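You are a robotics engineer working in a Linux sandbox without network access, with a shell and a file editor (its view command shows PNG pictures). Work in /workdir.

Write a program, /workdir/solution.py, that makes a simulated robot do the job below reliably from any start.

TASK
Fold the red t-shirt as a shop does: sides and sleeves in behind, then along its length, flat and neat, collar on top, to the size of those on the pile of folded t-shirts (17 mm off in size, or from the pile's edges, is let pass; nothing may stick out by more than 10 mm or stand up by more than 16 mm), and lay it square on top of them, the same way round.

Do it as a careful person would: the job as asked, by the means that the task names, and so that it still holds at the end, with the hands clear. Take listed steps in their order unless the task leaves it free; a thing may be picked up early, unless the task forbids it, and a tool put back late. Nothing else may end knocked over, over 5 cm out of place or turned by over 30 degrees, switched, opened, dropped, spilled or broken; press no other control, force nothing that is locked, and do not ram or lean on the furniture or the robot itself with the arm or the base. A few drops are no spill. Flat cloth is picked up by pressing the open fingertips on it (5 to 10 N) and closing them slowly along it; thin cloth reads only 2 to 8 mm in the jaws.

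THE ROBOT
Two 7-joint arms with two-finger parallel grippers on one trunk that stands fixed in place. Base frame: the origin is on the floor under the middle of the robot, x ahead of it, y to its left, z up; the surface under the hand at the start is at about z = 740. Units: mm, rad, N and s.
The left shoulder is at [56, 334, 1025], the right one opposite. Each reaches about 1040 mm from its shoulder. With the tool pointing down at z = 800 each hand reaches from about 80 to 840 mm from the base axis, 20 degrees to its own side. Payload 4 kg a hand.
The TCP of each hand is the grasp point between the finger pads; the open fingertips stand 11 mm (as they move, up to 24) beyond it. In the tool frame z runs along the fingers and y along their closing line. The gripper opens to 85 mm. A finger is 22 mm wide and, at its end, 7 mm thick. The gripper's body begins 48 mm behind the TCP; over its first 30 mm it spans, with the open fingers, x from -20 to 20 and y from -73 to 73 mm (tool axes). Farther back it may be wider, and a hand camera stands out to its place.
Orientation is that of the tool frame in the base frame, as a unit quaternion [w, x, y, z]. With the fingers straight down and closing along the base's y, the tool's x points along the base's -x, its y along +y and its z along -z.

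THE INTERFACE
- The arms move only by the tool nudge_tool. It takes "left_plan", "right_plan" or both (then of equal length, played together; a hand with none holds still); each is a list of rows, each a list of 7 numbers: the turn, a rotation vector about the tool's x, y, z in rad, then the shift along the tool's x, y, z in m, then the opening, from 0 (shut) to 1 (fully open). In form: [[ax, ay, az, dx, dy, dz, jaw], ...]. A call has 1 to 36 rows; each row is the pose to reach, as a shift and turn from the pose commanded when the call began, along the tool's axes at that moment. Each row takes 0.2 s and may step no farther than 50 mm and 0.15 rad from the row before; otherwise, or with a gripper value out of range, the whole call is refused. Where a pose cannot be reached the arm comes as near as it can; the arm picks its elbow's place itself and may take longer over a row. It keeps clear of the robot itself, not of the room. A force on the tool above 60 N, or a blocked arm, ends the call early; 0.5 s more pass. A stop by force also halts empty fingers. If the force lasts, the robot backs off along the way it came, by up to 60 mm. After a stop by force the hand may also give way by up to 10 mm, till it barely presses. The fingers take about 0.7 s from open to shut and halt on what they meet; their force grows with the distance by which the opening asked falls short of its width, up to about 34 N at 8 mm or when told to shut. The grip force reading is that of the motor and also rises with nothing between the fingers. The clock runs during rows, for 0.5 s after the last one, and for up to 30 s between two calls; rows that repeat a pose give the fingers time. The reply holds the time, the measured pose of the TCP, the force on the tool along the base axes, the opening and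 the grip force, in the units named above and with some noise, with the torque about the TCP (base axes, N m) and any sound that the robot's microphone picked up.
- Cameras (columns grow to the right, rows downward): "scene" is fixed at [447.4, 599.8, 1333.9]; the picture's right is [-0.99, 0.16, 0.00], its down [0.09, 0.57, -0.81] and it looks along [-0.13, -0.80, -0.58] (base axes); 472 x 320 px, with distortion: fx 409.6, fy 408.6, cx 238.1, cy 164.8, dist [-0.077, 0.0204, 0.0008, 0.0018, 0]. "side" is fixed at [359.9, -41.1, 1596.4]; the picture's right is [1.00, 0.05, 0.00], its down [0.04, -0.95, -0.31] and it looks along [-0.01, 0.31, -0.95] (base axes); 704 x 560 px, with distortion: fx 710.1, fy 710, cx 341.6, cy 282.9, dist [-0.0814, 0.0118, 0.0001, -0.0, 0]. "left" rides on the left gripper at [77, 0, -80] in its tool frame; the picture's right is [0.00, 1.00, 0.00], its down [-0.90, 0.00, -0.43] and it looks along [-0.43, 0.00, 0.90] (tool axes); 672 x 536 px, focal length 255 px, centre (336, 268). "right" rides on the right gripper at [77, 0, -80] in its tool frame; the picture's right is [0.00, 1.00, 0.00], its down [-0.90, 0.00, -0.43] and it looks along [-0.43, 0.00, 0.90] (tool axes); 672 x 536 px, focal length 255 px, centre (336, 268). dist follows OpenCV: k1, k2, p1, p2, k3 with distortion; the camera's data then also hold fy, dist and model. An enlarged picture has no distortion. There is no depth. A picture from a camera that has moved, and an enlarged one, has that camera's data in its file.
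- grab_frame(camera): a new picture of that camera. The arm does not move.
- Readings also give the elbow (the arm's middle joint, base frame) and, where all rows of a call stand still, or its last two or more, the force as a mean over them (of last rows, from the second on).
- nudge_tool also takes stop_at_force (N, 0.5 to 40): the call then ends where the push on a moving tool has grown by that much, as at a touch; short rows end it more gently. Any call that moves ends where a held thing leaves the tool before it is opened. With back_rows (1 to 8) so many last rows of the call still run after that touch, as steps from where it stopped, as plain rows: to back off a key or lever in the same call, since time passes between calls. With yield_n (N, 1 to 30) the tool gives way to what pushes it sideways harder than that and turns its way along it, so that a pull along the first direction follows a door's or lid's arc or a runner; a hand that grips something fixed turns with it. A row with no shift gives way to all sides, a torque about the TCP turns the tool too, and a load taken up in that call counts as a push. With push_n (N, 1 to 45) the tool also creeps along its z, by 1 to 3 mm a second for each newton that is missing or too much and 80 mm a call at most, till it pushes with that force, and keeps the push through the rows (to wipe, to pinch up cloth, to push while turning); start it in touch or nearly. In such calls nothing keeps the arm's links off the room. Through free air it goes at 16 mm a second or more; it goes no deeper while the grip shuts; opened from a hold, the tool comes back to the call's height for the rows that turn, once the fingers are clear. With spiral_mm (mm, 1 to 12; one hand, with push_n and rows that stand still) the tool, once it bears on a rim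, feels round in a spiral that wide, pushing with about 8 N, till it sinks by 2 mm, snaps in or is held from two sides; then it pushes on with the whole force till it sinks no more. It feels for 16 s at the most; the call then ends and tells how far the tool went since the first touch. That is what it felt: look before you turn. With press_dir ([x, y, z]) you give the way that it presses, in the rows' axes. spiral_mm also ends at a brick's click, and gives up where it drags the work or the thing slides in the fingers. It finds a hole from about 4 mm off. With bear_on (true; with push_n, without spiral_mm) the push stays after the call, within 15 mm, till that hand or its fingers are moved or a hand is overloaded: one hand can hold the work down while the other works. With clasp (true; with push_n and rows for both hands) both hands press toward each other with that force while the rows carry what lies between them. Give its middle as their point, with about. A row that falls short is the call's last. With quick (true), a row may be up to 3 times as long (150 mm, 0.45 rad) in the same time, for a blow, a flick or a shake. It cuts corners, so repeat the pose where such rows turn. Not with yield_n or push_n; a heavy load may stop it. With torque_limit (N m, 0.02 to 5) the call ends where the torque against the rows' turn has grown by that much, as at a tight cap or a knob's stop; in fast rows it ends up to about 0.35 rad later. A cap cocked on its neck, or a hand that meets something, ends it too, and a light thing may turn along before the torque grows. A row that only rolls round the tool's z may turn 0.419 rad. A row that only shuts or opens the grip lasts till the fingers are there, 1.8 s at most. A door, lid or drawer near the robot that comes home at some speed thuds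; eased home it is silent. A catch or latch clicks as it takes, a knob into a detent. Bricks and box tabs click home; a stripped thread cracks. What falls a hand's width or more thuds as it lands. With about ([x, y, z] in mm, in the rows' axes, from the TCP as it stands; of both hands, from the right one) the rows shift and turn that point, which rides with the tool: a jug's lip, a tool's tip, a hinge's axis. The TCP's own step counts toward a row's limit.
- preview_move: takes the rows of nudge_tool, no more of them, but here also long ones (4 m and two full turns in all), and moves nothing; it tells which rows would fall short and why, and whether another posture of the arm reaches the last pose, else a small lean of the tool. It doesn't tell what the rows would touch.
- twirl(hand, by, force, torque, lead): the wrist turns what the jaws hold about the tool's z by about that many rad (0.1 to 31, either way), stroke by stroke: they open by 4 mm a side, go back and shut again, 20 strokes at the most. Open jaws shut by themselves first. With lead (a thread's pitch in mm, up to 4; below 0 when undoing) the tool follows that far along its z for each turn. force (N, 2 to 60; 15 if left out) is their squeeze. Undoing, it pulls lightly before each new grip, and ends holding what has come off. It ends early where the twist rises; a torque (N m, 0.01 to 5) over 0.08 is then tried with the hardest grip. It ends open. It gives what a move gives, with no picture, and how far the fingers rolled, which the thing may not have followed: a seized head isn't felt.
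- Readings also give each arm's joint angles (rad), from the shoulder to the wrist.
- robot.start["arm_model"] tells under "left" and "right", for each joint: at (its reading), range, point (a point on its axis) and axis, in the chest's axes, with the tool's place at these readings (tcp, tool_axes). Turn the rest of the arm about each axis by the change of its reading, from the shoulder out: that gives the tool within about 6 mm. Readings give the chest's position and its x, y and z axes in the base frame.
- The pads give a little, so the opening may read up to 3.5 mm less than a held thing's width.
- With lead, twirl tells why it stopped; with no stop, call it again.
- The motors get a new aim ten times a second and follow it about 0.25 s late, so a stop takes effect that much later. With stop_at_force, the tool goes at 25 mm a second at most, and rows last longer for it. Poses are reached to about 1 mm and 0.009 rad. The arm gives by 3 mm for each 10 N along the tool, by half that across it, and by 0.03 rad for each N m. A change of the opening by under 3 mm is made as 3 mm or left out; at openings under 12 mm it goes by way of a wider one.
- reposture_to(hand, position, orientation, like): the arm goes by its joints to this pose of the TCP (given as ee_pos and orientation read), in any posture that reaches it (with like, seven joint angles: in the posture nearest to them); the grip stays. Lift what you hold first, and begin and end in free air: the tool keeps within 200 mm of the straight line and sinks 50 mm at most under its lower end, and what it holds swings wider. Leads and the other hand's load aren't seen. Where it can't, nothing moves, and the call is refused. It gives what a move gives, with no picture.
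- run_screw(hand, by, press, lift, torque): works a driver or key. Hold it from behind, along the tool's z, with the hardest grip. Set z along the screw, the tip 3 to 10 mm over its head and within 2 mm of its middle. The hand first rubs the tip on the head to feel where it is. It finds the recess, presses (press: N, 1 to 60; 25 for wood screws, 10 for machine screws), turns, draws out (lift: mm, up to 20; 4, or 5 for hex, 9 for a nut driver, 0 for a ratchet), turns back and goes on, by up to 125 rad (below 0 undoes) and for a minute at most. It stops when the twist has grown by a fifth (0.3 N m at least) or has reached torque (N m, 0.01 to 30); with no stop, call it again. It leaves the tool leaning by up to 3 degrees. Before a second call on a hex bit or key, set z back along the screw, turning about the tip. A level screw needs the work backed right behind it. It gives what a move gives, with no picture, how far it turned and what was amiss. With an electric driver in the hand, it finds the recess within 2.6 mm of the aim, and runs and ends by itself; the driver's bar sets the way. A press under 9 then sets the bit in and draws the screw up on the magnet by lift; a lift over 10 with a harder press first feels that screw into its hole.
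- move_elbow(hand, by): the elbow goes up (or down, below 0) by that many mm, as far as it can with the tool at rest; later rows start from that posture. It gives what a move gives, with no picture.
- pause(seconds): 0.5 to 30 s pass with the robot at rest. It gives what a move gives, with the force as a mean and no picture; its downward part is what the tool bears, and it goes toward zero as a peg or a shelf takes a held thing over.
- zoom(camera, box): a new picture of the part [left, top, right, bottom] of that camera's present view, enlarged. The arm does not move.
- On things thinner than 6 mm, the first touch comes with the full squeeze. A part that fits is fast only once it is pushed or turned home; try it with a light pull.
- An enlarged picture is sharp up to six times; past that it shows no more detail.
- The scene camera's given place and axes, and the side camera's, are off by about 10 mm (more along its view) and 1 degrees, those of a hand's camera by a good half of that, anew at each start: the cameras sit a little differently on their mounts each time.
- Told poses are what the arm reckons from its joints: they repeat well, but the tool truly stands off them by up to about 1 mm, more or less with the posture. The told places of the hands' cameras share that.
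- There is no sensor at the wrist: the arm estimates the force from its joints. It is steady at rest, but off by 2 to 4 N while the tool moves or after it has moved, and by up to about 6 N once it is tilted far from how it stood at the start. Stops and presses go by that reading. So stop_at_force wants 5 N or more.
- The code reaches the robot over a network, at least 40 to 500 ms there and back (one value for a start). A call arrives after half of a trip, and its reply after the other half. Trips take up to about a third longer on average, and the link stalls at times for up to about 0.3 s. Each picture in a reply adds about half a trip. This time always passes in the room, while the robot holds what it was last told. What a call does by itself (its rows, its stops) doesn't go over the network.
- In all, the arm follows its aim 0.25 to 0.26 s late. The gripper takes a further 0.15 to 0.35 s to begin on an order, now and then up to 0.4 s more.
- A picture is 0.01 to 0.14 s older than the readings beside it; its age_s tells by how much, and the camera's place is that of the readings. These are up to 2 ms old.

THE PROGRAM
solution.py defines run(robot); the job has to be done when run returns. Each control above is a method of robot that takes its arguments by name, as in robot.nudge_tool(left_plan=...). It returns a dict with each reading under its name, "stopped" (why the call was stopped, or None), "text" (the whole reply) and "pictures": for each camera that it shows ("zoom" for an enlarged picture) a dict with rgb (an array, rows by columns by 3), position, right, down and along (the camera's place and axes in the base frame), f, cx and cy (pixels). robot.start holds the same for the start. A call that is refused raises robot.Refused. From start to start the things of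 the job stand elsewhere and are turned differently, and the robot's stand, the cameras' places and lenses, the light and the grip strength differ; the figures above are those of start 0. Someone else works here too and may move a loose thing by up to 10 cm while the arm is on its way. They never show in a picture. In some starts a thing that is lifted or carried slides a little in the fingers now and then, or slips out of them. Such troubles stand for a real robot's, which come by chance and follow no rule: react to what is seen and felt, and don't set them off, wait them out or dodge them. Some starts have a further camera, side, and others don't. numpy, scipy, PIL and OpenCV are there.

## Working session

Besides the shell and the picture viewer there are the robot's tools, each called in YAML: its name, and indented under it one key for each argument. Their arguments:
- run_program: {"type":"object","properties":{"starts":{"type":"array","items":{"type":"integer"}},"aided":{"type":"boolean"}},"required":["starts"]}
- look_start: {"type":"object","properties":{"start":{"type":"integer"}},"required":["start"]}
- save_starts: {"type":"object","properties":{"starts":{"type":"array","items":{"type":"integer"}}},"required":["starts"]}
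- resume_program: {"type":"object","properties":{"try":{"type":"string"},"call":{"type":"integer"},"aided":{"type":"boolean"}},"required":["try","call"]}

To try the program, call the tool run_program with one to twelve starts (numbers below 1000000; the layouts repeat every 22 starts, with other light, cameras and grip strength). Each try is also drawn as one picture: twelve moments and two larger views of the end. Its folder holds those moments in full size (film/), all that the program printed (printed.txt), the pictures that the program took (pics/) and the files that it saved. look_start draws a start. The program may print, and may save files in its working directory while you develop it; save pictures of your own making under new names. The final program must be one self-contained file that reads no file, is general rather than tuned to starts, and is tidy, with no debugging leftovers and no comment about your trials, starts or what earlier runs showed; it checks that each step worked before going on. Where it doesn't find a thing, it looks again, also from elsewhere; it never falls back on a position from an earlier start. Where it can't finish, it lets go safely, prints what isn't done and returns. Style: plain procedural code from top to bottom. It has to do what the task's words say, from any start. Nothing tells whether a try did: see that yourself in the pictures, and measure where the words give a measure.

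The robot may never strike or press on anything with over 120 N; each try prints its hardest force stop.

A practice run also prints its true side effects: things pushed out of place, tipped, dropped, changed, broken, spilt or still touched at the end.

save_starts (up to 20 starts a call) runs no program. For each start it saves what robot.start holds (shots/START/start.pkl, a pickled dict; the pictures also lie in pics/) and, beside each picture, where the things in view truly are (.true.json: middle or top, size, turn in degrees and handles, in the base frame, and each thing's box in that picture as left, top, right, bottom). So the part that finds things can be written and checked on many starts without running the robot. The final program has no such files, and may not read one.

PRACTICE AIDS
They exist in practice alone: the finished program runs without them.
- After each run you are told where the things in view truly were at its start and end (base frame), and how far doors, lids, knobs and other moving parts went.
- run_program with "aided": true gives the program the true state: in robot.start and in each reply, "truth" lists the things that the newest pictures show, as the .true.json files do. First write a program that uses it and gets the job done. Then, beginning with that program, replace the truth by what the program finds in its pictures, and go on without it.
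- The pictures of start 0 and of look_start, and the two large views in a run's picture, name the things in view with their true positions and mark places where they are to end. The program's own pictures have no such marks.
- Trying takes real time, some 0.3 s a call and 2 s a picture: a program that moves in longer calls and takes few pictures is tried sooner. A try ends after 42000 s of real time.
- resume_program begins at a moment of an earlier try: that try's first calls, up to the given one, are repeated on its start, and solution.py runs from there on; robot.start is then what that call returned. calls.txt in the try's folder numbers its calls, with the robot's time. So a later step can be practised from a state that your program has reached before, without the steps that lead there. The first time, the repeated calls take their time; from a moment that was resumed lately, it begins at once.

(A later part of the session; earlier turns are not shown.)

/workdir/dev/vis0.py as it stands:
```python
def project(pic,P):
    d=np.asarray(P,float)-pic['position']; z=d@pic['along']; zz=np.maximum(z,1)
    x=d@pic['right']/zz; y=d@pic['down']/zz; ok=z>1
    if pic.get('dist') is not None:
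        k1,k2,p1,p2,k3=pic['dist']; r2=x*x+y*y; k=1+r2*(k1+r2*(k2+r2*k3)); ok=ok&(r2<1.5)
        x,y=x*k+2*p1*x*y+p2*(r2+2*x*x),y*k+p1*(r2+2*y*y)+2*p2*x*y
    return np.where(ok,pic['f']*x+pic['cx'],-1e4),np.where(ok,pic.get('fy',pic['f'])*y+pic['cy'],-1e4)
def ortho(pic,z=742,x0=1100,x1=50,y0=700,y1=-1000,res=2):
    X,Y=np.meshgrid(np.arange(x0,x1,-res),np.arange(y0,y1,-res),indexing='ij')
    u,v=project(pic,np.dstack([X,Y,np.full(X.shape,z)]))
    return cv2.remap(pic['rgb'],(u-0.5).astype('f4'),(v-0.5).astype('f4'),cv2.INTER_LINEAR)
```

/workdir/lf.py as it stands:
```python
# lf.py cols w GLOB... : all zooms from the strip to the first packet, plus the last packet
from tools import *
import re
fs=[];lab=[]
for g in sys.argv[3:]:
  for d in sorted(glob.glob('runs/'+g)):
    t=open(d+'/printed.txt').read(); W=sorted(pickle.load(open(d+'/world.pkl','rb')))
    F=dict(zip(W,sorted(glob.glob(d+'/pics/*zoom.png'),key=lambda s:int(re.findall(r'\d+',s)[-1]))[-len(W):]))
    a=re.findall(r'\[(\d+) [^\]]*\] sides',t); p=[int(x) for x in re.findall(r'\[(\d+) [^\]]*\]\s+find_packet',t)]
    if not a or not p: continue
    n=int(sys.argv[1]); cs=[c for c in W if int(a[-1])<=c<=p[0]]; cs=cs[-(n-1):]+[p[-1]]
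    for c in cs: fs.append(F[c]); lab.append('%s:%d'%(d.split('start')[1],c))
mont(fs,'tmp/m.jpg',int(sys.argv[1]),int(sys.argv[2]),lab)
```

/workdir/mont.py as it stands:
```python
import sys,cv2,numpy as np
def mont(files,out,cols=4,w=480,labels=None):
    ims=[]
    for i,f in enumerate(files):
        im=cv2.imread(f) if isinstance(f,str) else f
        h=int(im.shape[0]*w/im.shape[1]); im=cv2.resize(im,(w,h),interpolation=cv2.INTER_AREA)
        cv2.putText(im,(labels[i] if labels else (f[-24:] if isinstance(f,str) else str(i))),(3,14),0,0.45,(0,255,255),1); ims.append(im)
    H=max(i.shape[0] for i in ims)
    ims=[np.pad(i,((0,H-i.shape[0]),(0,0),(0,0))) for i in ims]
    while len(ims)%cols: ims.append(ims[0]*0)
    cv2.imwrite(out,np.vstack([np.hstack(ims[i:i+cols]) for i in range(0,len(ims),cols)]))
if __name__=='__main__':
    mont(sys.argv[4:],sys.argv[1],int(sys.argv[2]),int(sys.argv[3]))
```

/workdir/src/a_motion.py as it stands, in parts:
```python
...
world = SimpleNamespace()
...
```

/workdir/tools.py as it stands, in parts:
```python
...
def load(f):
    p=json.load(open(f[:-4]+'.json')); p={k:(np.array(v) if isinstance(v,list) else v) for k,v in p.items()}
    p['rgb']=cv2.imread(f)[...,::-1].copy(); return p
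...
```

run_program:
  starts: [102,111,114,119,121,100,352,117,112,113,115,118]
  aided: true

```text
start 102: the program ran to its end; ended at 310 s after 93 calls; force stops 0; side effects: none; picture: runs/040_start102/film.png
truly, at the start (base frame, mm): red t-shirt middle [494.0, -371.0, 762.0], its own corners (two of the hem, then the upper outer ends) [[442.0, -364.0, 745.0], [463.0, -360.0, 742.0], [515.0, -437.0, 741.0], [434.0, -273.0, 741.0]], the middle of its top edge [552.0, -342.0, 742.0], 23% lying open; folded teal t-shirt middle [497.0, -727.0, 771.0], turned -115.0 degrees; folded yellow t-shirt middle [506.0, -722.0, 750.0], turned -118.0 degrees
truly, at the end (base frame, mm): red t-shirt middle [548.0, -131.0, 747.0], its own corners (two of the hem, then the upper outer ends) [[741.0, -302.0, 742.0], [531.0, -173.0, 762.0], [289.0, -65.0, 743.0], [654.0, -48.0, 741.0]], the middle of its top edge [523.0, 36.0, 746.0], 67% lying open

start 111: the program ran to its end; ended at 376 s after 122 calls; force stops 0; side effects: none; picture: runs/040_start111/film.png
truly, at the start (base frame, mm): red t-shirt middle [601.0, -105.0, 762.0], its own corners (two of the hem, then the upper outer ends) [[549.0, -112.0, 745.0], [567.0, -103.0, 742.0], [639.0, -161.0, 741.0], [515.0, -28.0, 741.0]], the middle of its top edge [648.0, -60.0, 742.0], 23% lying open; folded teal t-shirt middle [638.0, -524.0, 771.0], turned -69.0 degrees; folded yellow t-shirt middle [646.0, -516.0, 750.0], turned -71.0 degrees
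truly, at the end (base frame, mm): red t-shirt middle [590.0, -528.0, 793.0], its own corners (two of the hem, then the upper outer ends) [[624.0, -441.0, 787.0], [539.0, -461.0, 786.0], [611.0, -617.0, 785.0], [631.0, -457.0, 806.0]], the middle of its top edge [683.0, -503.0, 783.0], 29% lying open; folded teal t-shirt middle [638.0, -524.0, 771.0], turned -69.0 degrees; folded yellow t-shirt middle [646.0, -516.0, 750.0], turned -71.0 degrees

start 114: the program ran to its end; ended at 389 s after 100 calls; force stops 0; side effects: none; picture: runs/040_start114/film.png
truly, at the start (base frame, mm): red t-shirt middle [546.0, -129.0, 762.0], its own corners (two of the hem, then the upper outer ends) [[499.0, -152.0, 745.0], [514.0, -137.0, 742.0], [600.0, -171.0, 741.0], [440.0, -82.0, 741.0]], the middle of its top edge [577.0, -71.0, 742.0], 22% lying open; folded teal t-shirt middle [576.0, -537.0, 771.0], turned -62.0 degrees; folded yellow t-shirt middle [583.0, -532.0, 750.0], turned -65.0 degrees
truly, at the end (base frame, mm): red t-shirt middle [537.0, 112.0, 746.0], its own corners (two of the hem, then the upper outer ends) [[733.0, -78.0, 749.0], [447.0, -131.0, 759.0], [361.0, 190.0, 741.0], [680.0, 222.0, 741.0]], the middle of its top edge [503.0, 298.0, 742.0], 86% lying open

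start 119: the program ran to its end; ended at 301 s after 100 calls; force stops 0; side effects: none; picture: runs/040_start119/film.png
truly, at the start (base frame, mm): red t-shirt middle [454.0, -148.0, 762.0], its own corners (two of the hem, then the upper outer ends) [[404.0, -133.0, 745.0], [425.0, -133.0, 742.0], [465.0, -215.0, 741.0], [408.0, -42.0, 741.0]], the middle of its top edge [516.0, -127.0, 742.0], 23% lying open; folded teal t-shirt middle [580.0, -483.0, 771.0], turned -110.0 degrees; folded yellow t-shirt middle [589.0, -480.0, 750.0], turned -112.0 degrees
truly, at the end (base frame, mm): red t-shirt middle [559.0, -480.0, 793.0], its own corners (two of the hem, then the upper outer ends) [[626.0, -420.0, 783.0], [598.0, -593.0, 775.0], [584.0, -533.0, 795.0], [633.0, -420.0, 794.0]], the middle of its top edge [645.0, -498.0, 783.0], 29% lying open; folded teal t-shirt middle [580.0, -483.0, 771.0], turned -110.0 degrees; folded yellow t-shirt middle [589.0, -480.0, 750.0], turned -112.0 degrees

start 121: the program ran to its end; ended at 283 s after 97 calls; force stops 0; side effects: none; picture: runs/040_start121/film.png
truly, at the start (base frame, mm): red t-shirt middle [625.0, -94.0, 762.0], its own corners (two of the hem, then the upper outer ends) [[574.0, -109.0, 745.0], [592.0, -97.0, 742.0], [670.0, -145.0, 741.0], [529.0, -29.0, 741.0]], the middle of its top edge [666.0, -44.0, 742.0], 23% lying open
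truly, at the end (base frame, mm): red t-shirt middle [660.0, -427.0, 792.0], its own corners (two of the hem, then the upper outer ends) [[699.0, -332.0, 783.0], [773.0, -459.0, 786.0], [697.0, -482.0, 791.0], [637.0, -346.0, 795.0]], the middle of its top edge [769.0, -371.0, 783.0], 32% lying open; folded teal t-shirt middle [676.0, -420.0, 771.0], turned -68.0 degrees; folded yellow t-shirt middle [684.0, -412.0, 750.0], turned -71.0 degrees

start 100: the program ran to its end; ended at 288 s after 101 calls; force stops 0; side effects: none; picture: runs/040_start100/film.png
truly, at the start (base frame, mm): red t-shirt middle [518.0, -172.0, 762.0], its own corners (two of the hem, then the upper outer ends) [[467.0, -166.0, 745.0], [487.0, -162.0, 742.0], [540.0, -237.0, 741.0], [456.0, -75.0, 741.0]], the middle of its top edge [576.0, -141.0, 742.0], 23% lying open; folded teal t-shirt middle [465.0, -430.0, 771.0], turned -58.0 degrees; folded yellow t-shirt middle [470.0, -425.0, 750.0], turned -60.0 degrees
truly, at the end (base frame, mm): red t-shirt middle [447.0, -442.0, 793.0], its own corners (two of the hem, then the upper outer ends) [[469.0, -363.0, 798.0], [539.0, -456.0, 784.0], [500.0, -465.0, 794.0], [465.0, -380.0, 791.0]], the middle of its top edge [502.0, -412.0, 783.0], 28% lying open; folded teal t-shirt middle [465.0, -430.0, 771.0], turned -58.0 degrees; folded yellow t-shirt middle [470.0, -425.0, 750.0], turned -60.0 degrees

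start 352: the program ran to its end; ended at 251 s after 90 calls; force stops 0; side effects: none; picture: runs/040_start352/film.png
truly, at the start (base frame, mm): red t-shirt middle [438.0, 69.0, 762.0], its own corners (two of the hem, then the upper outer ends) [[389.0, 51.0, 745.0], [405.0, 64.0, 742.0], [487.0, 21.0, 741.0], [338.0, 127.0, 741.0]], the middle of its top edge [475.0, 123.0, 742.0], 23% lying open; folded teal t-shirt middle [531.0, -301.0, 771.0], turned -65.0 degrees; folded yellow t-shirt middle [538.0, -295.0, 750.0], turned -68.0 degrees
truly, at the end (base frame, mm): red t-shirt middle [475.0, -322.0, 790.0], its own corners (two of the hem, then the upper outer ends) [[472.0, -236.0, 789.0], [403.0, -311.0, 770.0], [466.0, -410.0, 783.0], [453.0, -227.0, 791.0]], the middle of its top edge [491.0, -323.0, 785.0], 27% lying open; folded teal t-shirt middle [531.0, -301.0, 771.0], turned -65.0 degrees; folded yellow t-shirt middle [538.0, -295.0, 750.0], turned -68.0 degrees

start 117: the program ran to its end; ended at 251 s after 89 calls; force stops 0; side effects: none; picture: runs/040_start117/film.png
truly, at the start (base frame, mm): red t-shirt middle [580.0, 66.0, 762.0], its own corners (two of the hem, then the upper outer ends) [[528.0, 61.0, 745.0], [547.0, 69.0, 742.0], [615.0, 8.0, 741.0], [498.0, 147.0, 741.0]], the middle of its top edge [630.0, 109.0, 742.0], 23% lying open; folded teal t-shirt middle [638.0, -275.0, 771.0], turned -114.0 degrees; folded yellow t-shirt middle [647.0, -270.0, 750.0], turned -117.0 degrees
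truly, at the end (base frame, mm): red t-shirt middle [599.0, -282.0, 789.0], its own corners (two of the hem, then the upper outer ends) [[531.0, -230.0, 750.0], [629.0, -415.0, 750.0], [540.0, -326.0, 792.0], [645.0, -182.0, 774.0]], the middle of its top edge [734.0, -328.0, 783.0], 37% lying open; folded teal t-shirt middle [639.0, -276.0, 771.0], turned -112.0 degrees; folded yellow t-shirt middle [647.0, -270.0, 750.0], turned -117.0 degrees

start 112: the program ran to its end; ended at 298 s after 113 calls; force stops 0; side effects: none; picture: runs/040_start112/film.png
truly, at the start (base frame, mm): red t-shirt middle [540.0, 145.0, 762.0], its own corners (two of the hem, then the upper outer ends) [[490.0, 130.0, 745.0], [507.0, 142.0, 742.0], [586.0, 95.0, 741.0], [443.0, 209.0, 741.0]], the middle of its top edge [580.0, 197.0, 742.0], 23% lying open; folded teal t-shirt middle [587.0, -322.0, 771.0], turned -92.0 degrees; folded yellow t-shirt middle [597.0, -321.0, 750.0], turned -95.0 degrees
truly, at the end (base frame, mm): red t-shirt middle [560.0, -326.0, 795.0], its own corners (two of the hem, then the upper outer ends) [[610.0, -257.0, 783.0], [573.0, -405.0, 783.0], [591.0, -359.0, 801.0], [612.0, -273.0, 797.0]], the middle of its top edge [608.0, -329.0, 783.0], 26% lying open; folded teal t-shirt middle [587.0, -322.0, 771.0], turned -92.0 degrees; folded yellow t-shirt middle [597.0, -321.0, 750.0], turned -95.0 degrees

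start 113: the program ran to its end; ended at 264 s after 89 calls; force stops 0; side effects: none; picture: runs/040_start113/film.png
truly, at the start (base frame, mm): red t-shirt middle [553.0, 156.0, 762.0], its own corners (two of the hem, then the upper outer ends) [[501.0, 147.0, 745.0], [520.0, 157.0, 742.0], [593.0, 101.0, 741.0], [464.0, 231.0, 741.0]], the middle of its top edge [599.0, 203.0, 742.0], 23% lying open; folded teal t-shirt middle [441.0, -292.0, 771.0], turned -108.0 degrees; folded yellow t-shirt middle [451.0, -291.0, 750.0], turned -110.0 degrees
truly, at the end (base frame, mm): red t-shirt middle [402.0, -283.0, 793.0], its own corners (two of the hem, then the upper outer ends) [[458.0, -226.0, 788.0], [457.0, -362.0, 790.0], [423.0, -353.0, 798.0], [411.0, -162.0, 741.0]], the middle of its top edge [524.0, -312.0, 783.0], 34% lying open; folded teal t-shirt middle [441.0, -292.0, 771.0], turned -108.0 degrees; folded yellow t-shirt middle [451.0, -291.0, 750.0], turned -110.0 degrees

start 115: the program ran to its end; ended at 373 s after 107 calls; force stops 0; side effects: none; picture: runs/040_start115/film.png
truly, at the start (base frame, mm): red t-shirt middle [610.0, 16.0, 762.0], its own corners (two of the hem, then the upper outer ends) [[560.0, 3.0, 745.0], [577.0, 14.0, 742.0], [655.0, -36.0, 741.0], [516.0, 83.0, 741.0]], the middle of its top edge [652.0, 66.0, 742.0], 23% lying open; folded teal t-shirt middle [540.0, -385.0, 771.0], turned -114.0 degrees; folded yellow t-shirt middle [549.0, -380.0, 750.0], turned -117.0 degrees
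truly, at the end (base frame, mm): red t-shirt middle [531.0, 97.0, 748.0], its own corners (two of the hem, then the upper outer ends) [[416.0, -123.0, 746.0], [685.0, -93.0, 742.0], [689.0, 203.0, 747.0], [412.0, 200.0, 767.0]], the middle of its top edge [494.0, 294.0, 742.0], 74% lying open

start 118: the program ran to its end; ended at 419 s after 121 calls; force stops 0; side effects: none; picture: runs/040_start118/film.png
truly, at the start (base frame, mm): red t-shirt middle [477.0, -17.0, 762.0], its own corners (two of the hem, then the upper outer ends) [[427.0, -3.0, 745.0], [448.0, -2.0, 742.0], [489.0, -85.0, 741.0], [430.0, 88.0, 741.0]], the middle of its top edge [539.0, 4.0, 742.0], 23% lying open; folded teal t-shirt middle [386.0, -342.0, 771.0], turned -73.0 degrees; folded yellow t-shirt middle [395.0, -331.0, 750.0], turned -76.0 degrees
truly, at the end (base frame, mm): red t-shirt middle [356.0, -344.0, 792.0], its own corners (two of the hem, then the upper outer ends) [[388.0, -277.0, 796.0], [453.0, -405.0, 789.0], [394.0, -331.0, 791.0], [387.0, -257.0, 797.0]], the middle of its top edge [419.0, -326.0, 783.0], 28% lying open; folded teal t-shirt middle [386.0, -342.0, 771.0], turned -73.0 degrees; folded yellow t-shirt middle [395.0, -331.0, 750.0], turned -76.0 degrees
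```

```bash
cd /workdir && python3 sm.py '040_*' 70; python3 lf.py 7 280 040_start111 040_start119 040_start121 040_start100 040_start352 && cp tmp/m.jpg tmp/m1.jpg;  python3 lf.py 7 280 040_start117 040_start112 040_start113 040_start118; cat pk.py seq.py tools.py
```

```text
100: L12 v0 D22 H34 first49[95,97] strip55 121+64..86+105 P63[233,198]^778 P72[255,205]^774 <FAULT it measures [255. 205.] mm,the pile [229. 189.]> P76[254,205]^774 <slants [0,17]> P83[203,210]^823 vs[-127,-103][79,107]2 P89[213,205]^815 vs[-131,-100][87,106]3 <relief 22853 20 32> <Not right yet: it doesn't lie square on the pile>
102: L14 v0 D22 D34 T46 H54 X61 s70 H77 <pinch failed {'left': [701,-332,0,7,0,-0,0],'right': [429,-365,0,7,0,-> <the cloth wasn't caught> <RuntimeError: dev cut>
111: L1 v1 D18 T30 H38 first53[84,78] strip59 80+112..73+116 P67[232,200]^778 P76[247,222]^774 <FAULT it measures [248. 222.] mm,the pile [228. 188.]> P80[247,222]^774 <slants [6,53]> P88[224,222]^836 vs[-141,-112][80,111]-4 P94[230,217]^820 vs[-142,-111][83,108]-4 <relief 22845 18 36> P102[231,217]^818 vs[-142,-111][82,108]-4 <relief 23061 18 34> P110[234,217]^819 vs[-142,-111][81,108]-4 <relief 23268 20 34> <Not right yet: a part of it stands up>
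112: L2 v0 D18 H30 first45[92,98] strip51 91+97..86+95 P59[235,193]^780 P68[255,207]^773 <FAULT it measures [255. 207.] mm,the pile [227. 188.]> P72[254,207]^773 <slants [15,17]> P79[200,208]^823 vs[-126,-111][73,96]-1 P85[202,205]^822 vs[-128,-108][75,97]-1 <relief 21104 20 36> P93[202,208]^820 vs[-128,-109][75,98]-2 <relief 21102 20 34> P101[202,208]^820 vs[-128,-109][75,98]-1 <relief 21826 20 34> <Not right yet: a part of it stands up>
113: L3 v1 D20 H32 first47[93,92] strip53 88+99..82+98 P61[228,194]^783 P70[239,208]^780 <FAULT it measures [239. 209.] mm,the pile [228. 188.]> P74[238,208]^780 <slants [0,11]> P81[244,232]^823 vs[-142,-113][102,126]8 <Not right yet: it came apart on the way to the pile>
114: L4 v0 D20 H34 D43 D55 T67 H75 X84 s93 <RuntimeError: dev cut>
115: L5 v1 D20 D32 D44 D56 H68 H77 D86 H98 <RuntimeError: dev cut>
117: L7 v1 D20 H32 first47[104,103] strip53 112+73..95+91 P61[226,197]^776 P71[243,214]^772 <FAULT it measures [244. 214.] mm,the pile [227. 188.]> P75[243,214]^772 <slants [27,11]> P81[258,251]^828 vs[-143,-142][116,108]-1 <Not right yet: it came apart on the way to the pile>
118: L8 v0 D18 H30 s39 H46 s55 first68[94,100] strip74 131+62..89+96 P82[233,201]^777 P92[253,216]^772 <FAULT it measures [253. 216.] mm,the pile [228. 189.]> P96[253,215]^772 <slants [0,11]> P103[204,217]^819 vs[-132,-105][78,114]2 P109[209,215]^810 vs[-133,-104][82,113]2 <relief 23249 22 26> <Not right yet: it doesn't lie square on the pile>
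119: L9 v1 D20 H32 first47[94,95] strip53 93+102..88+101 P61[230,201]^778 P70[246,217]^775 <FAULT it measures [246. 217.] mm,the pile [228. 189.]> P74[246,217]^775 <slants [39,32]> P82[220,219]^824 vs[-127,-109][96,111]3 P88[224,215]^814 vs[-129,-112][98,102]2 <relief 26396 20 32> <Not right yet: it doesn't lie square on the pile>
121: L11 v1 D18 H31 first44[88,93] strip50 83+109..82+101 P58[225,195]^780 P67[239,207]^773 <FAULT it measures [240. 207.] mm,the pile [227. 187.]> P71[239,207]^773 <slants [12,38]> P79[232,213]^817 vs[-124,-109][112,105]3 P85[240,213]^811 vs[-128,-107][117,104]2 <relief 29822 18 26> <Not right yet: it doesn't lie square on the pile>
352: L0 v0 D20 H33 first48[97,98] strip54 116+86..87+102 P62[241,208]^777 P71[265,217]^773 <FAULT it measures [266. 217.] mm,the pile [230. 190.]> P75[265,217]^773 <slants [0,11]> P82[184,228]^823 vs[-143,-118][42,110]-4 <Not right yet: it came apart on the way to the pile>
from tools import *
import re
def pic(run,call):
    d='runs/'+run; W=pickle.load(open(d+'/world.pkl','rb')); fs=sorted(glob.glob(d+'/pics/*zoom.png'),key=lambda s:int(re.findall(r'\d+',s)[-1]))
    fs=fs[-len(W):]
    return dict(zip(sorted(W),fs))[call],W[call]
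if __name__=='__main__':
    mont([pic(a.split(':')[0],int(a.split(':')[1]))[0] for a in sys.argv[3:]],'tmp/m.jpg',int(sys.argv[1]),int(sys.argv[2]),sys.argv[3:])
# seq.py cols w RUN... : flat, first, strip, packet, pile
from pk import *
fs=[];lab=[]
for r in sys.argv[3:]:
    t=open('runs/'+r+'/printed.txt').read(); W=sorted(pickle.load(open('runs/'+r+'/world.pkl','rb')))
    f=int(re.findall(r'\[(\d+) [^\]]*\] first',t)[-1]); i=W.index(f)
    last=[int(x) for x in re.findall(r'\[(\d+) [^\]]*\]\s+find_packet',t)]
    for c in W[i-1:i+3]+[last[-1] if last else W[-1]]:
        fs.append(pic(r,c)[0]); lab.append('%s:%d'%(r.split('start')[1],c))
mont(fs,'tmp/m.jpg',int(sys.argv[1]),int(sys.argv[2]),lab)
import json,pickle,glob,os,sys,numpy as np,cv2
from mont import mont
np.set_printoptions(precision=1, suppress=True, linewidth=200)
exec(open('/workdir/dev/vis0.py').read())
def load(f):
    p=json.load(open(f[:-4]+'.json')); p={k:(np.array(v) if isinstance(v,list) else v) for k,v in p.items()}
    p['rgb']=cv2.imread(f)[...,::-1].copy(); return p
def grid(im,x0,y0,res,step=100):
    im=im.copy()
    for x in range(0,1200,step):
        r=int((x0-x)/res); cv2.line(im,(0,r),(im.shape[1],r),(90,90,90),1); cv2.putText(im,str(x),(0,r),0,0.45,(0,255,0),1)
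    for y in range(-1000,800,step):
        c=int((y0-y)/res); cv2.line(im,(c,0),(c,im.shape[0]),(90,90,90),1); cv2.putText(im,str(y),(c,im.shape[0]-3),0,0.45,(0,255,0),1)
    return im
```

View /workdir/tmp/m1.jpg

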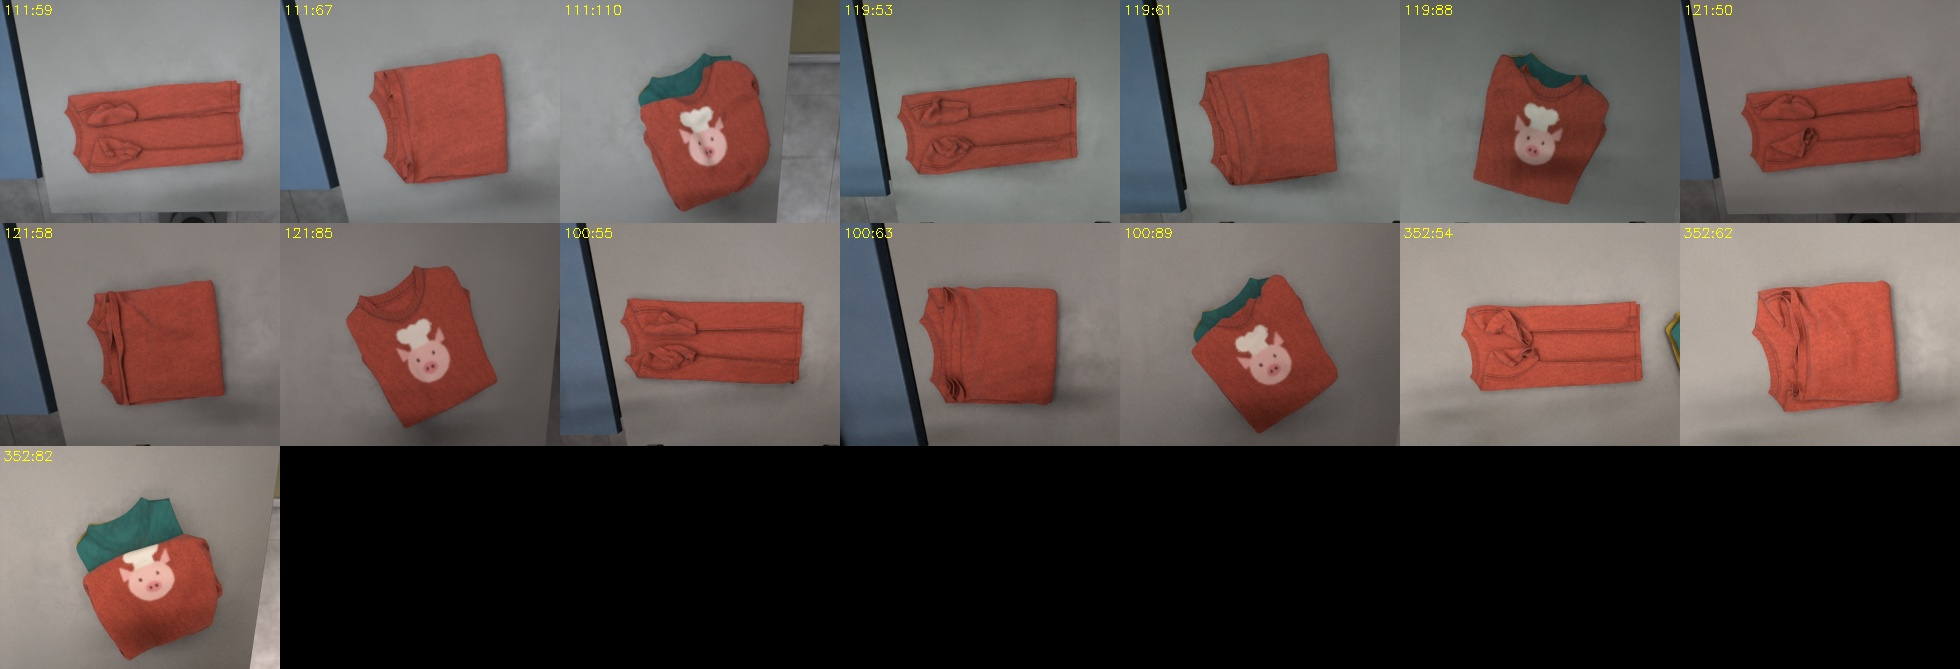

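View /workdir/tmp/m.jpg

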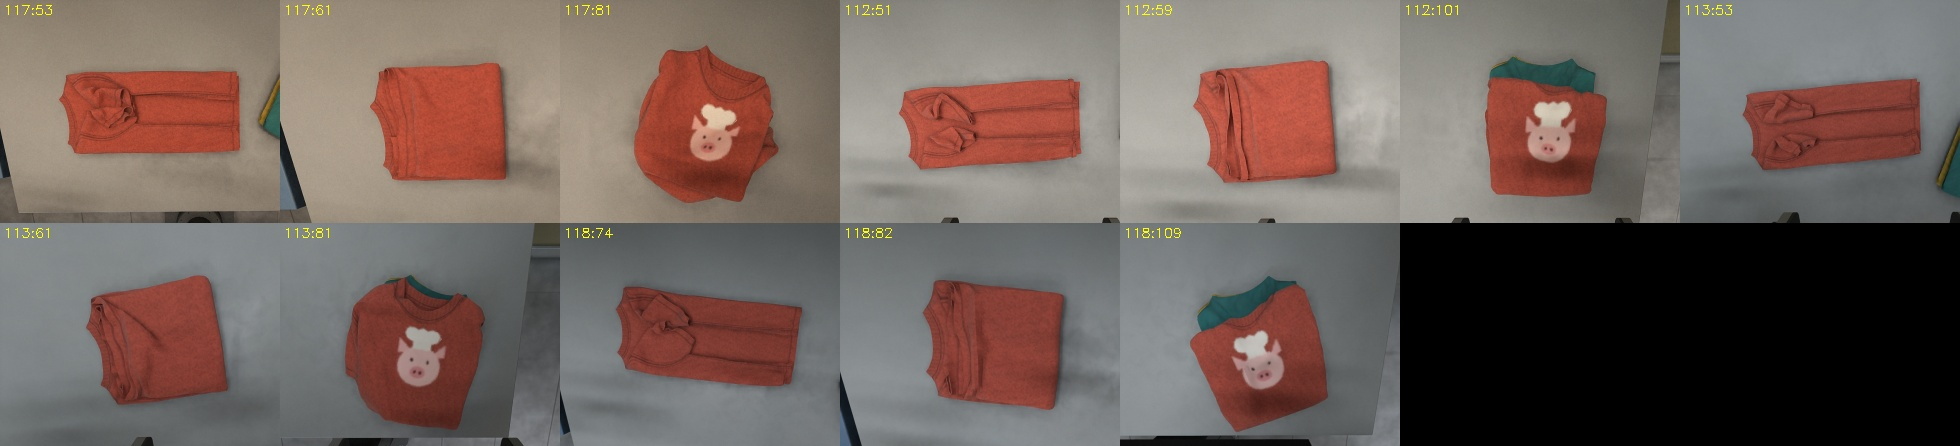

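```bash
cd /workdir && cat > lf.py <<'EOF'
# lf.py cols w GLOB... : all zooms from the first packet to the second, plus the last packet
from tools import *
import re
fs=[];lab=[]
for g in sys.argv[3:]:
  for d in sorted(glob.glob('runs/'+g)):
    t=open(d+'/printed.txt').read(); W=sorted(pickle.load(open(d+'/world.pkl','rb')))
    F=dict(zip(W,sorted(glob.glob(d+'/pics/*zoom.png'),key=lambda s:int(re.findall(r'\d+',s)[-1]))[-len(W):]))
    p=[int(x) for x in re.findall(r'\[(\d+) [^\]]*\]\s+find_packet',t)]
    if len(p)<2: continue
    n=int(sys.argv[1]); cs=[c for c in W if p[0]<=c<=p[1]]; cs=(cs+[p[-1]]*n)[:n]
    for c in cs: fs.append(F[c]); lab.append('%s:%d'%(d.split('start')[1],c))
mont(fs,'tmp/m.jpg',int(sys.argv[1]),int(sys.argv[2]),lab)
EOF
python3 lf.py 5 380 040_start111 040_start119 040_start121 040_start100 040_start352; grep -h -E "pinch|truth" runs/040_start121/printed.txt | tail -12 | cut -c1-260
```

```text
[58 184s r2235]   truth [[613, 281, 757], [520, 276, 752], [511, 178, 754], [654, 183, 753]] [567.0, 292.0, 742.0] open 0.3 top 780.0 corners [[472, 273], [492, 73], [678, 93], [662, 287]]
[60 192s r2319]   pinch ('l', [664.0, 99.0], 6.8, 8.6) ('r', [505.0, 83.0], 6.4, 8.2)
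[62 197s r2457]   truth [[697, 43, 778], [680, -80, 775], [692, -81, 856], [712, 63, 854]] [724.0, -20.0, 748.0] open 0.1 top 978.0 corners [[648, -105], [705, -114], [732, 73], [666, 71]]
[64 200s r2559]   truth [[602, 64, 747], [605, -69, 744], [533, -62, 749], [543, 86, 756]] [644.0, -5.0, 742.0] open 0.3 top 774.0 corners [[438, -88], [630, -103], [640, 90], [456, 104]]
[67 208s r2614]   truth [[603, 65, 746], [606, -69, 744], [533, -61, 749], [544, 87, 757]] [644.0, -4.0, 742.0] open 0.3 top 773.0 corners [[424, -82], [630, -102], [641, 91], [438, 101]]
[69 211s r2617]   truth [[603, 65, 746], [606, -69, 744], [533, -61, 749], [544, 87, 757]] [644.0, -4.0, 742.0] open 0.3 top 773.0 corners [[424, -82], [630, -102], [641, 91], [438, 101]]
[71 215s r2620]   truth [[603, 65, 746], [606, -69, 744], [533, -61, 749], [544, 87, 757]] [644.0, -4.0, 742.0] open 0.3 top 773.0 corners [[424, -82], [630, -102], [641, 91], [438, 101]]
[73 221s r2722]   pinch ('l', [575.0, 92.0], 5.6, 12.2) ('r', [559.0, -94.0], 4.8, 10.2)
[79 241s r3161]   truth [[697, -331, 785], [773, -459, 786], [696, -481, 791], [638, -345, 796]] [764.0, -373.0, 783.0] open 0.3 top 817.0 corners [[532, -389], [618, -554], [798, -473], [718, -290]]
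[85 267s r3392]   truth [[699, -332, 783], [773, -459, 786], [697, -482, 791], [637, -346, 795]] [769.0, -371.0, 783.0] open 0.3 top 811.0 corners [[529, -389], [612, -556], [800, -471], [718, -290]]
[87 268s r3393]   truth [[699, -332, 783], [773, -459, 786], [697, -482, 791], [637, -346, 795]] [769.0, -371.0, 783.0] open 0.3 top 811.0 corners [[529, -389], [612, -556], [800, -471], [718, -290]]
[89 271s r3395]   truth [[699, -332, 783], [773, -459, 786], [697, -482, 791], [637, -346, 795]] [769.0, -371.0, 783.0] open 0.3 top 811.0 corners [[529, -389], [612, -556], [800, -471], [718, -290]]
```

View /workdir/tmp/m.jpg

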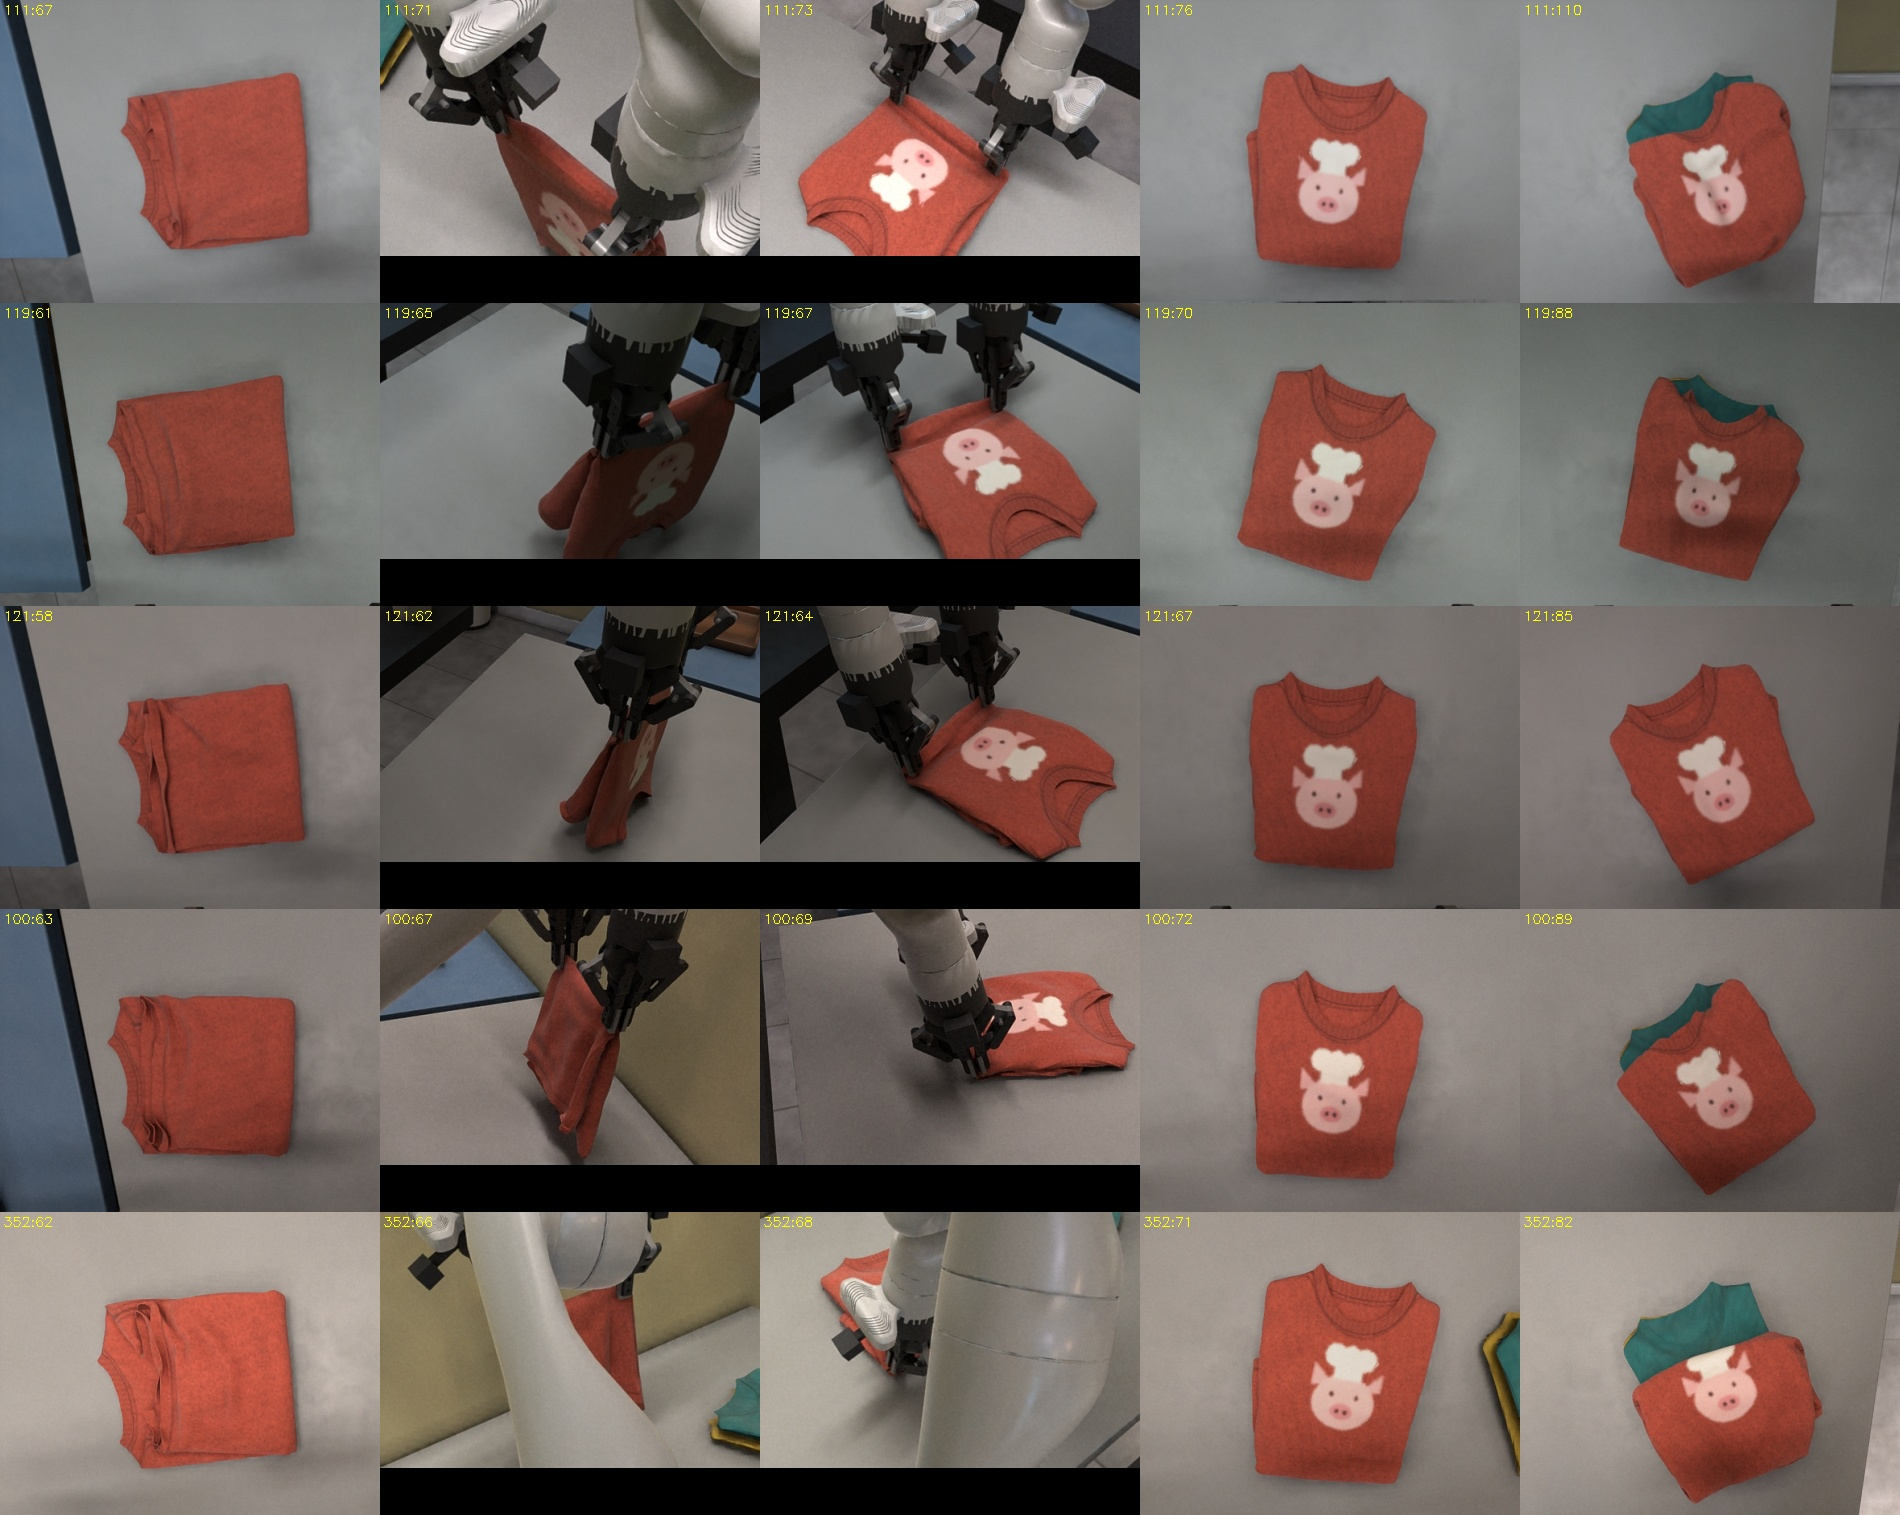

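```bash
cd /workdir && for s in 100 111 112 113 117 118 119 121 352; do echo == $s; grep -h -E "edges_in" runs/040_start$s/printed.txt | tail -1 | cut -d']' -f2- ; grep -h -E "\] sides" runs/040_start$s/printed.txt | cut -d']' -f2- | sed 's/\.0//g;s/, /,/g'; grep -h -E "find_packet" runs/040_start$s/printed.txt | head -2| cut -d']' -f3- | tr '\n' ' '; echo; done; python3 seq.py 5 380 040_start{100,111,117,118,119,352}
```

```text
== 100
   edges_in_place True True True area 140554.0 print 0.0 [513.6, 309.8] -85.8 [202, 190]
 sides [[121,116,110,105,102,99,95,92,89,86],[64,70,74,79,84,90,95,100,103,105]] [185,186,184,184,186,189,190,192,192,191]
 89.9 [233.0, 198.9] w [198, 197, 194]  -7.5 [255.1, 205.4] w [196, 201, 202] 
== 111
   edges_in_place True True True area 137385.0 print 0.0 [563.1, 312.9] -85.7 [204, 192]
 sides [[80,80,78,77,79,80,78,76,73,73],[112,113,113,113,114,115,117,117,116,116]] [191,193,191,190,193,195,195,193,189,189]
 97.0 [232.6, 200.3] w [199, 197, 194]  -6.7 [247.9, 222.4] w [204, 214, 204] 
== 112
   edges_in_place True True True area 140345.0 print 0.0 [506.6, 318.4] -84.9 [211, 199]
 sides [[91,93,91,89,90,90,90,90,88,86],[97,98,96,96,98,98,99,99,98,95]] [188,191,188,185,187,188,189,189,187,182]
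 94.9 [235.5, 193.6] w [190, 191, 188]  -8.7 [255.0, 207.2] w [187, 202, 199] 
== 113
   edges_in_place True True True area 138141.0 print 0.0 [511.3, 315.4] -85.3 [188, 186]
 sides [[88,87,86,84,85,85,84,84,83,82],[99,101,100,100,99,100,100,100,100,98]] [187,189,186,184,184,185,185,184,183,180]
 98.7 [228.5, 194.8] w [194, 189, 186]  -16.2 [239.3, 208.8] w [193, 205, 200] 
== 117
   edges_in_place True True True area 143011.0 print 0.0 [582.8, 334.4] -86.8 [218, 196]
 sides [[112,114,112,109,107,105,103,100,97,95],[73,75,77,79,83,85,88,89,91,91]] [186,189,189,188,190,190,191,189,188,185]
 90.8 [226.6, 197.2] w [197, 193, 189]  -23.5 [243.7, 214.0] w [198, 212, 200] 
== 118
   edges_in_place True True True area 141053.0 print 0.0 [532.6, 324.3] -89.5 [188, 222]
 sides [[131,130,122,114,111,106,101,98,94,89],[62,70,74,78,83,89,93,96,99,96]] [193,199,196,192,194,195,194,194,193,185]
 83.8 [233.0, 201.0] w [200, 197, 196]  -6.7 [253.5, 216.0] w [198, 212, 211] 
== 119
   edges_in_place True True True area 140304.0 print 0.0 [501.3, 255.1] -83.4 [193, 192]
 sides [[93,94,92,90,92,92,91,91,90,88],[102,105,103,100,101,101,101,101,102,101]] [194,198,194,190,193,193,192,192,191,189]
 98.1 [230.8, 201.1] w [196, 198, 196]  -20.1 [246.2, 217.2] w [197, 211, 207] 
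== 121
   edges_in_place True True True area 137467.0 print 0.0 [570.5, 318.0] -85.3 [205, 195]
 sides [[83,83,81,79,80,81,81,80,81,82],[109,108,106,106,105,105,105,105,104,101]] [192,191,187,185,186,186,186,185,186,183]
 96.2 [225.3, 195.1] w [193, 191, 192]  -5.0 [239.7, 207.0] w [193, 201, 199] 
== 352
   edges_in_place True True True area 144663.0 print 0.0 [509.0, 318.0] -84.9 [201, 205]
 sides [[116,116,109,104,102,97,93,90,89,87],[86,87,89,91,93,96,98,100,101,102]] [202,203,198,195,194,194,191,190,190,189]
 95.4 [241.8, 208.5] w [200, 203, 207]  -10.7 [265.9, 217.2] w [203, 216, 210] 
```

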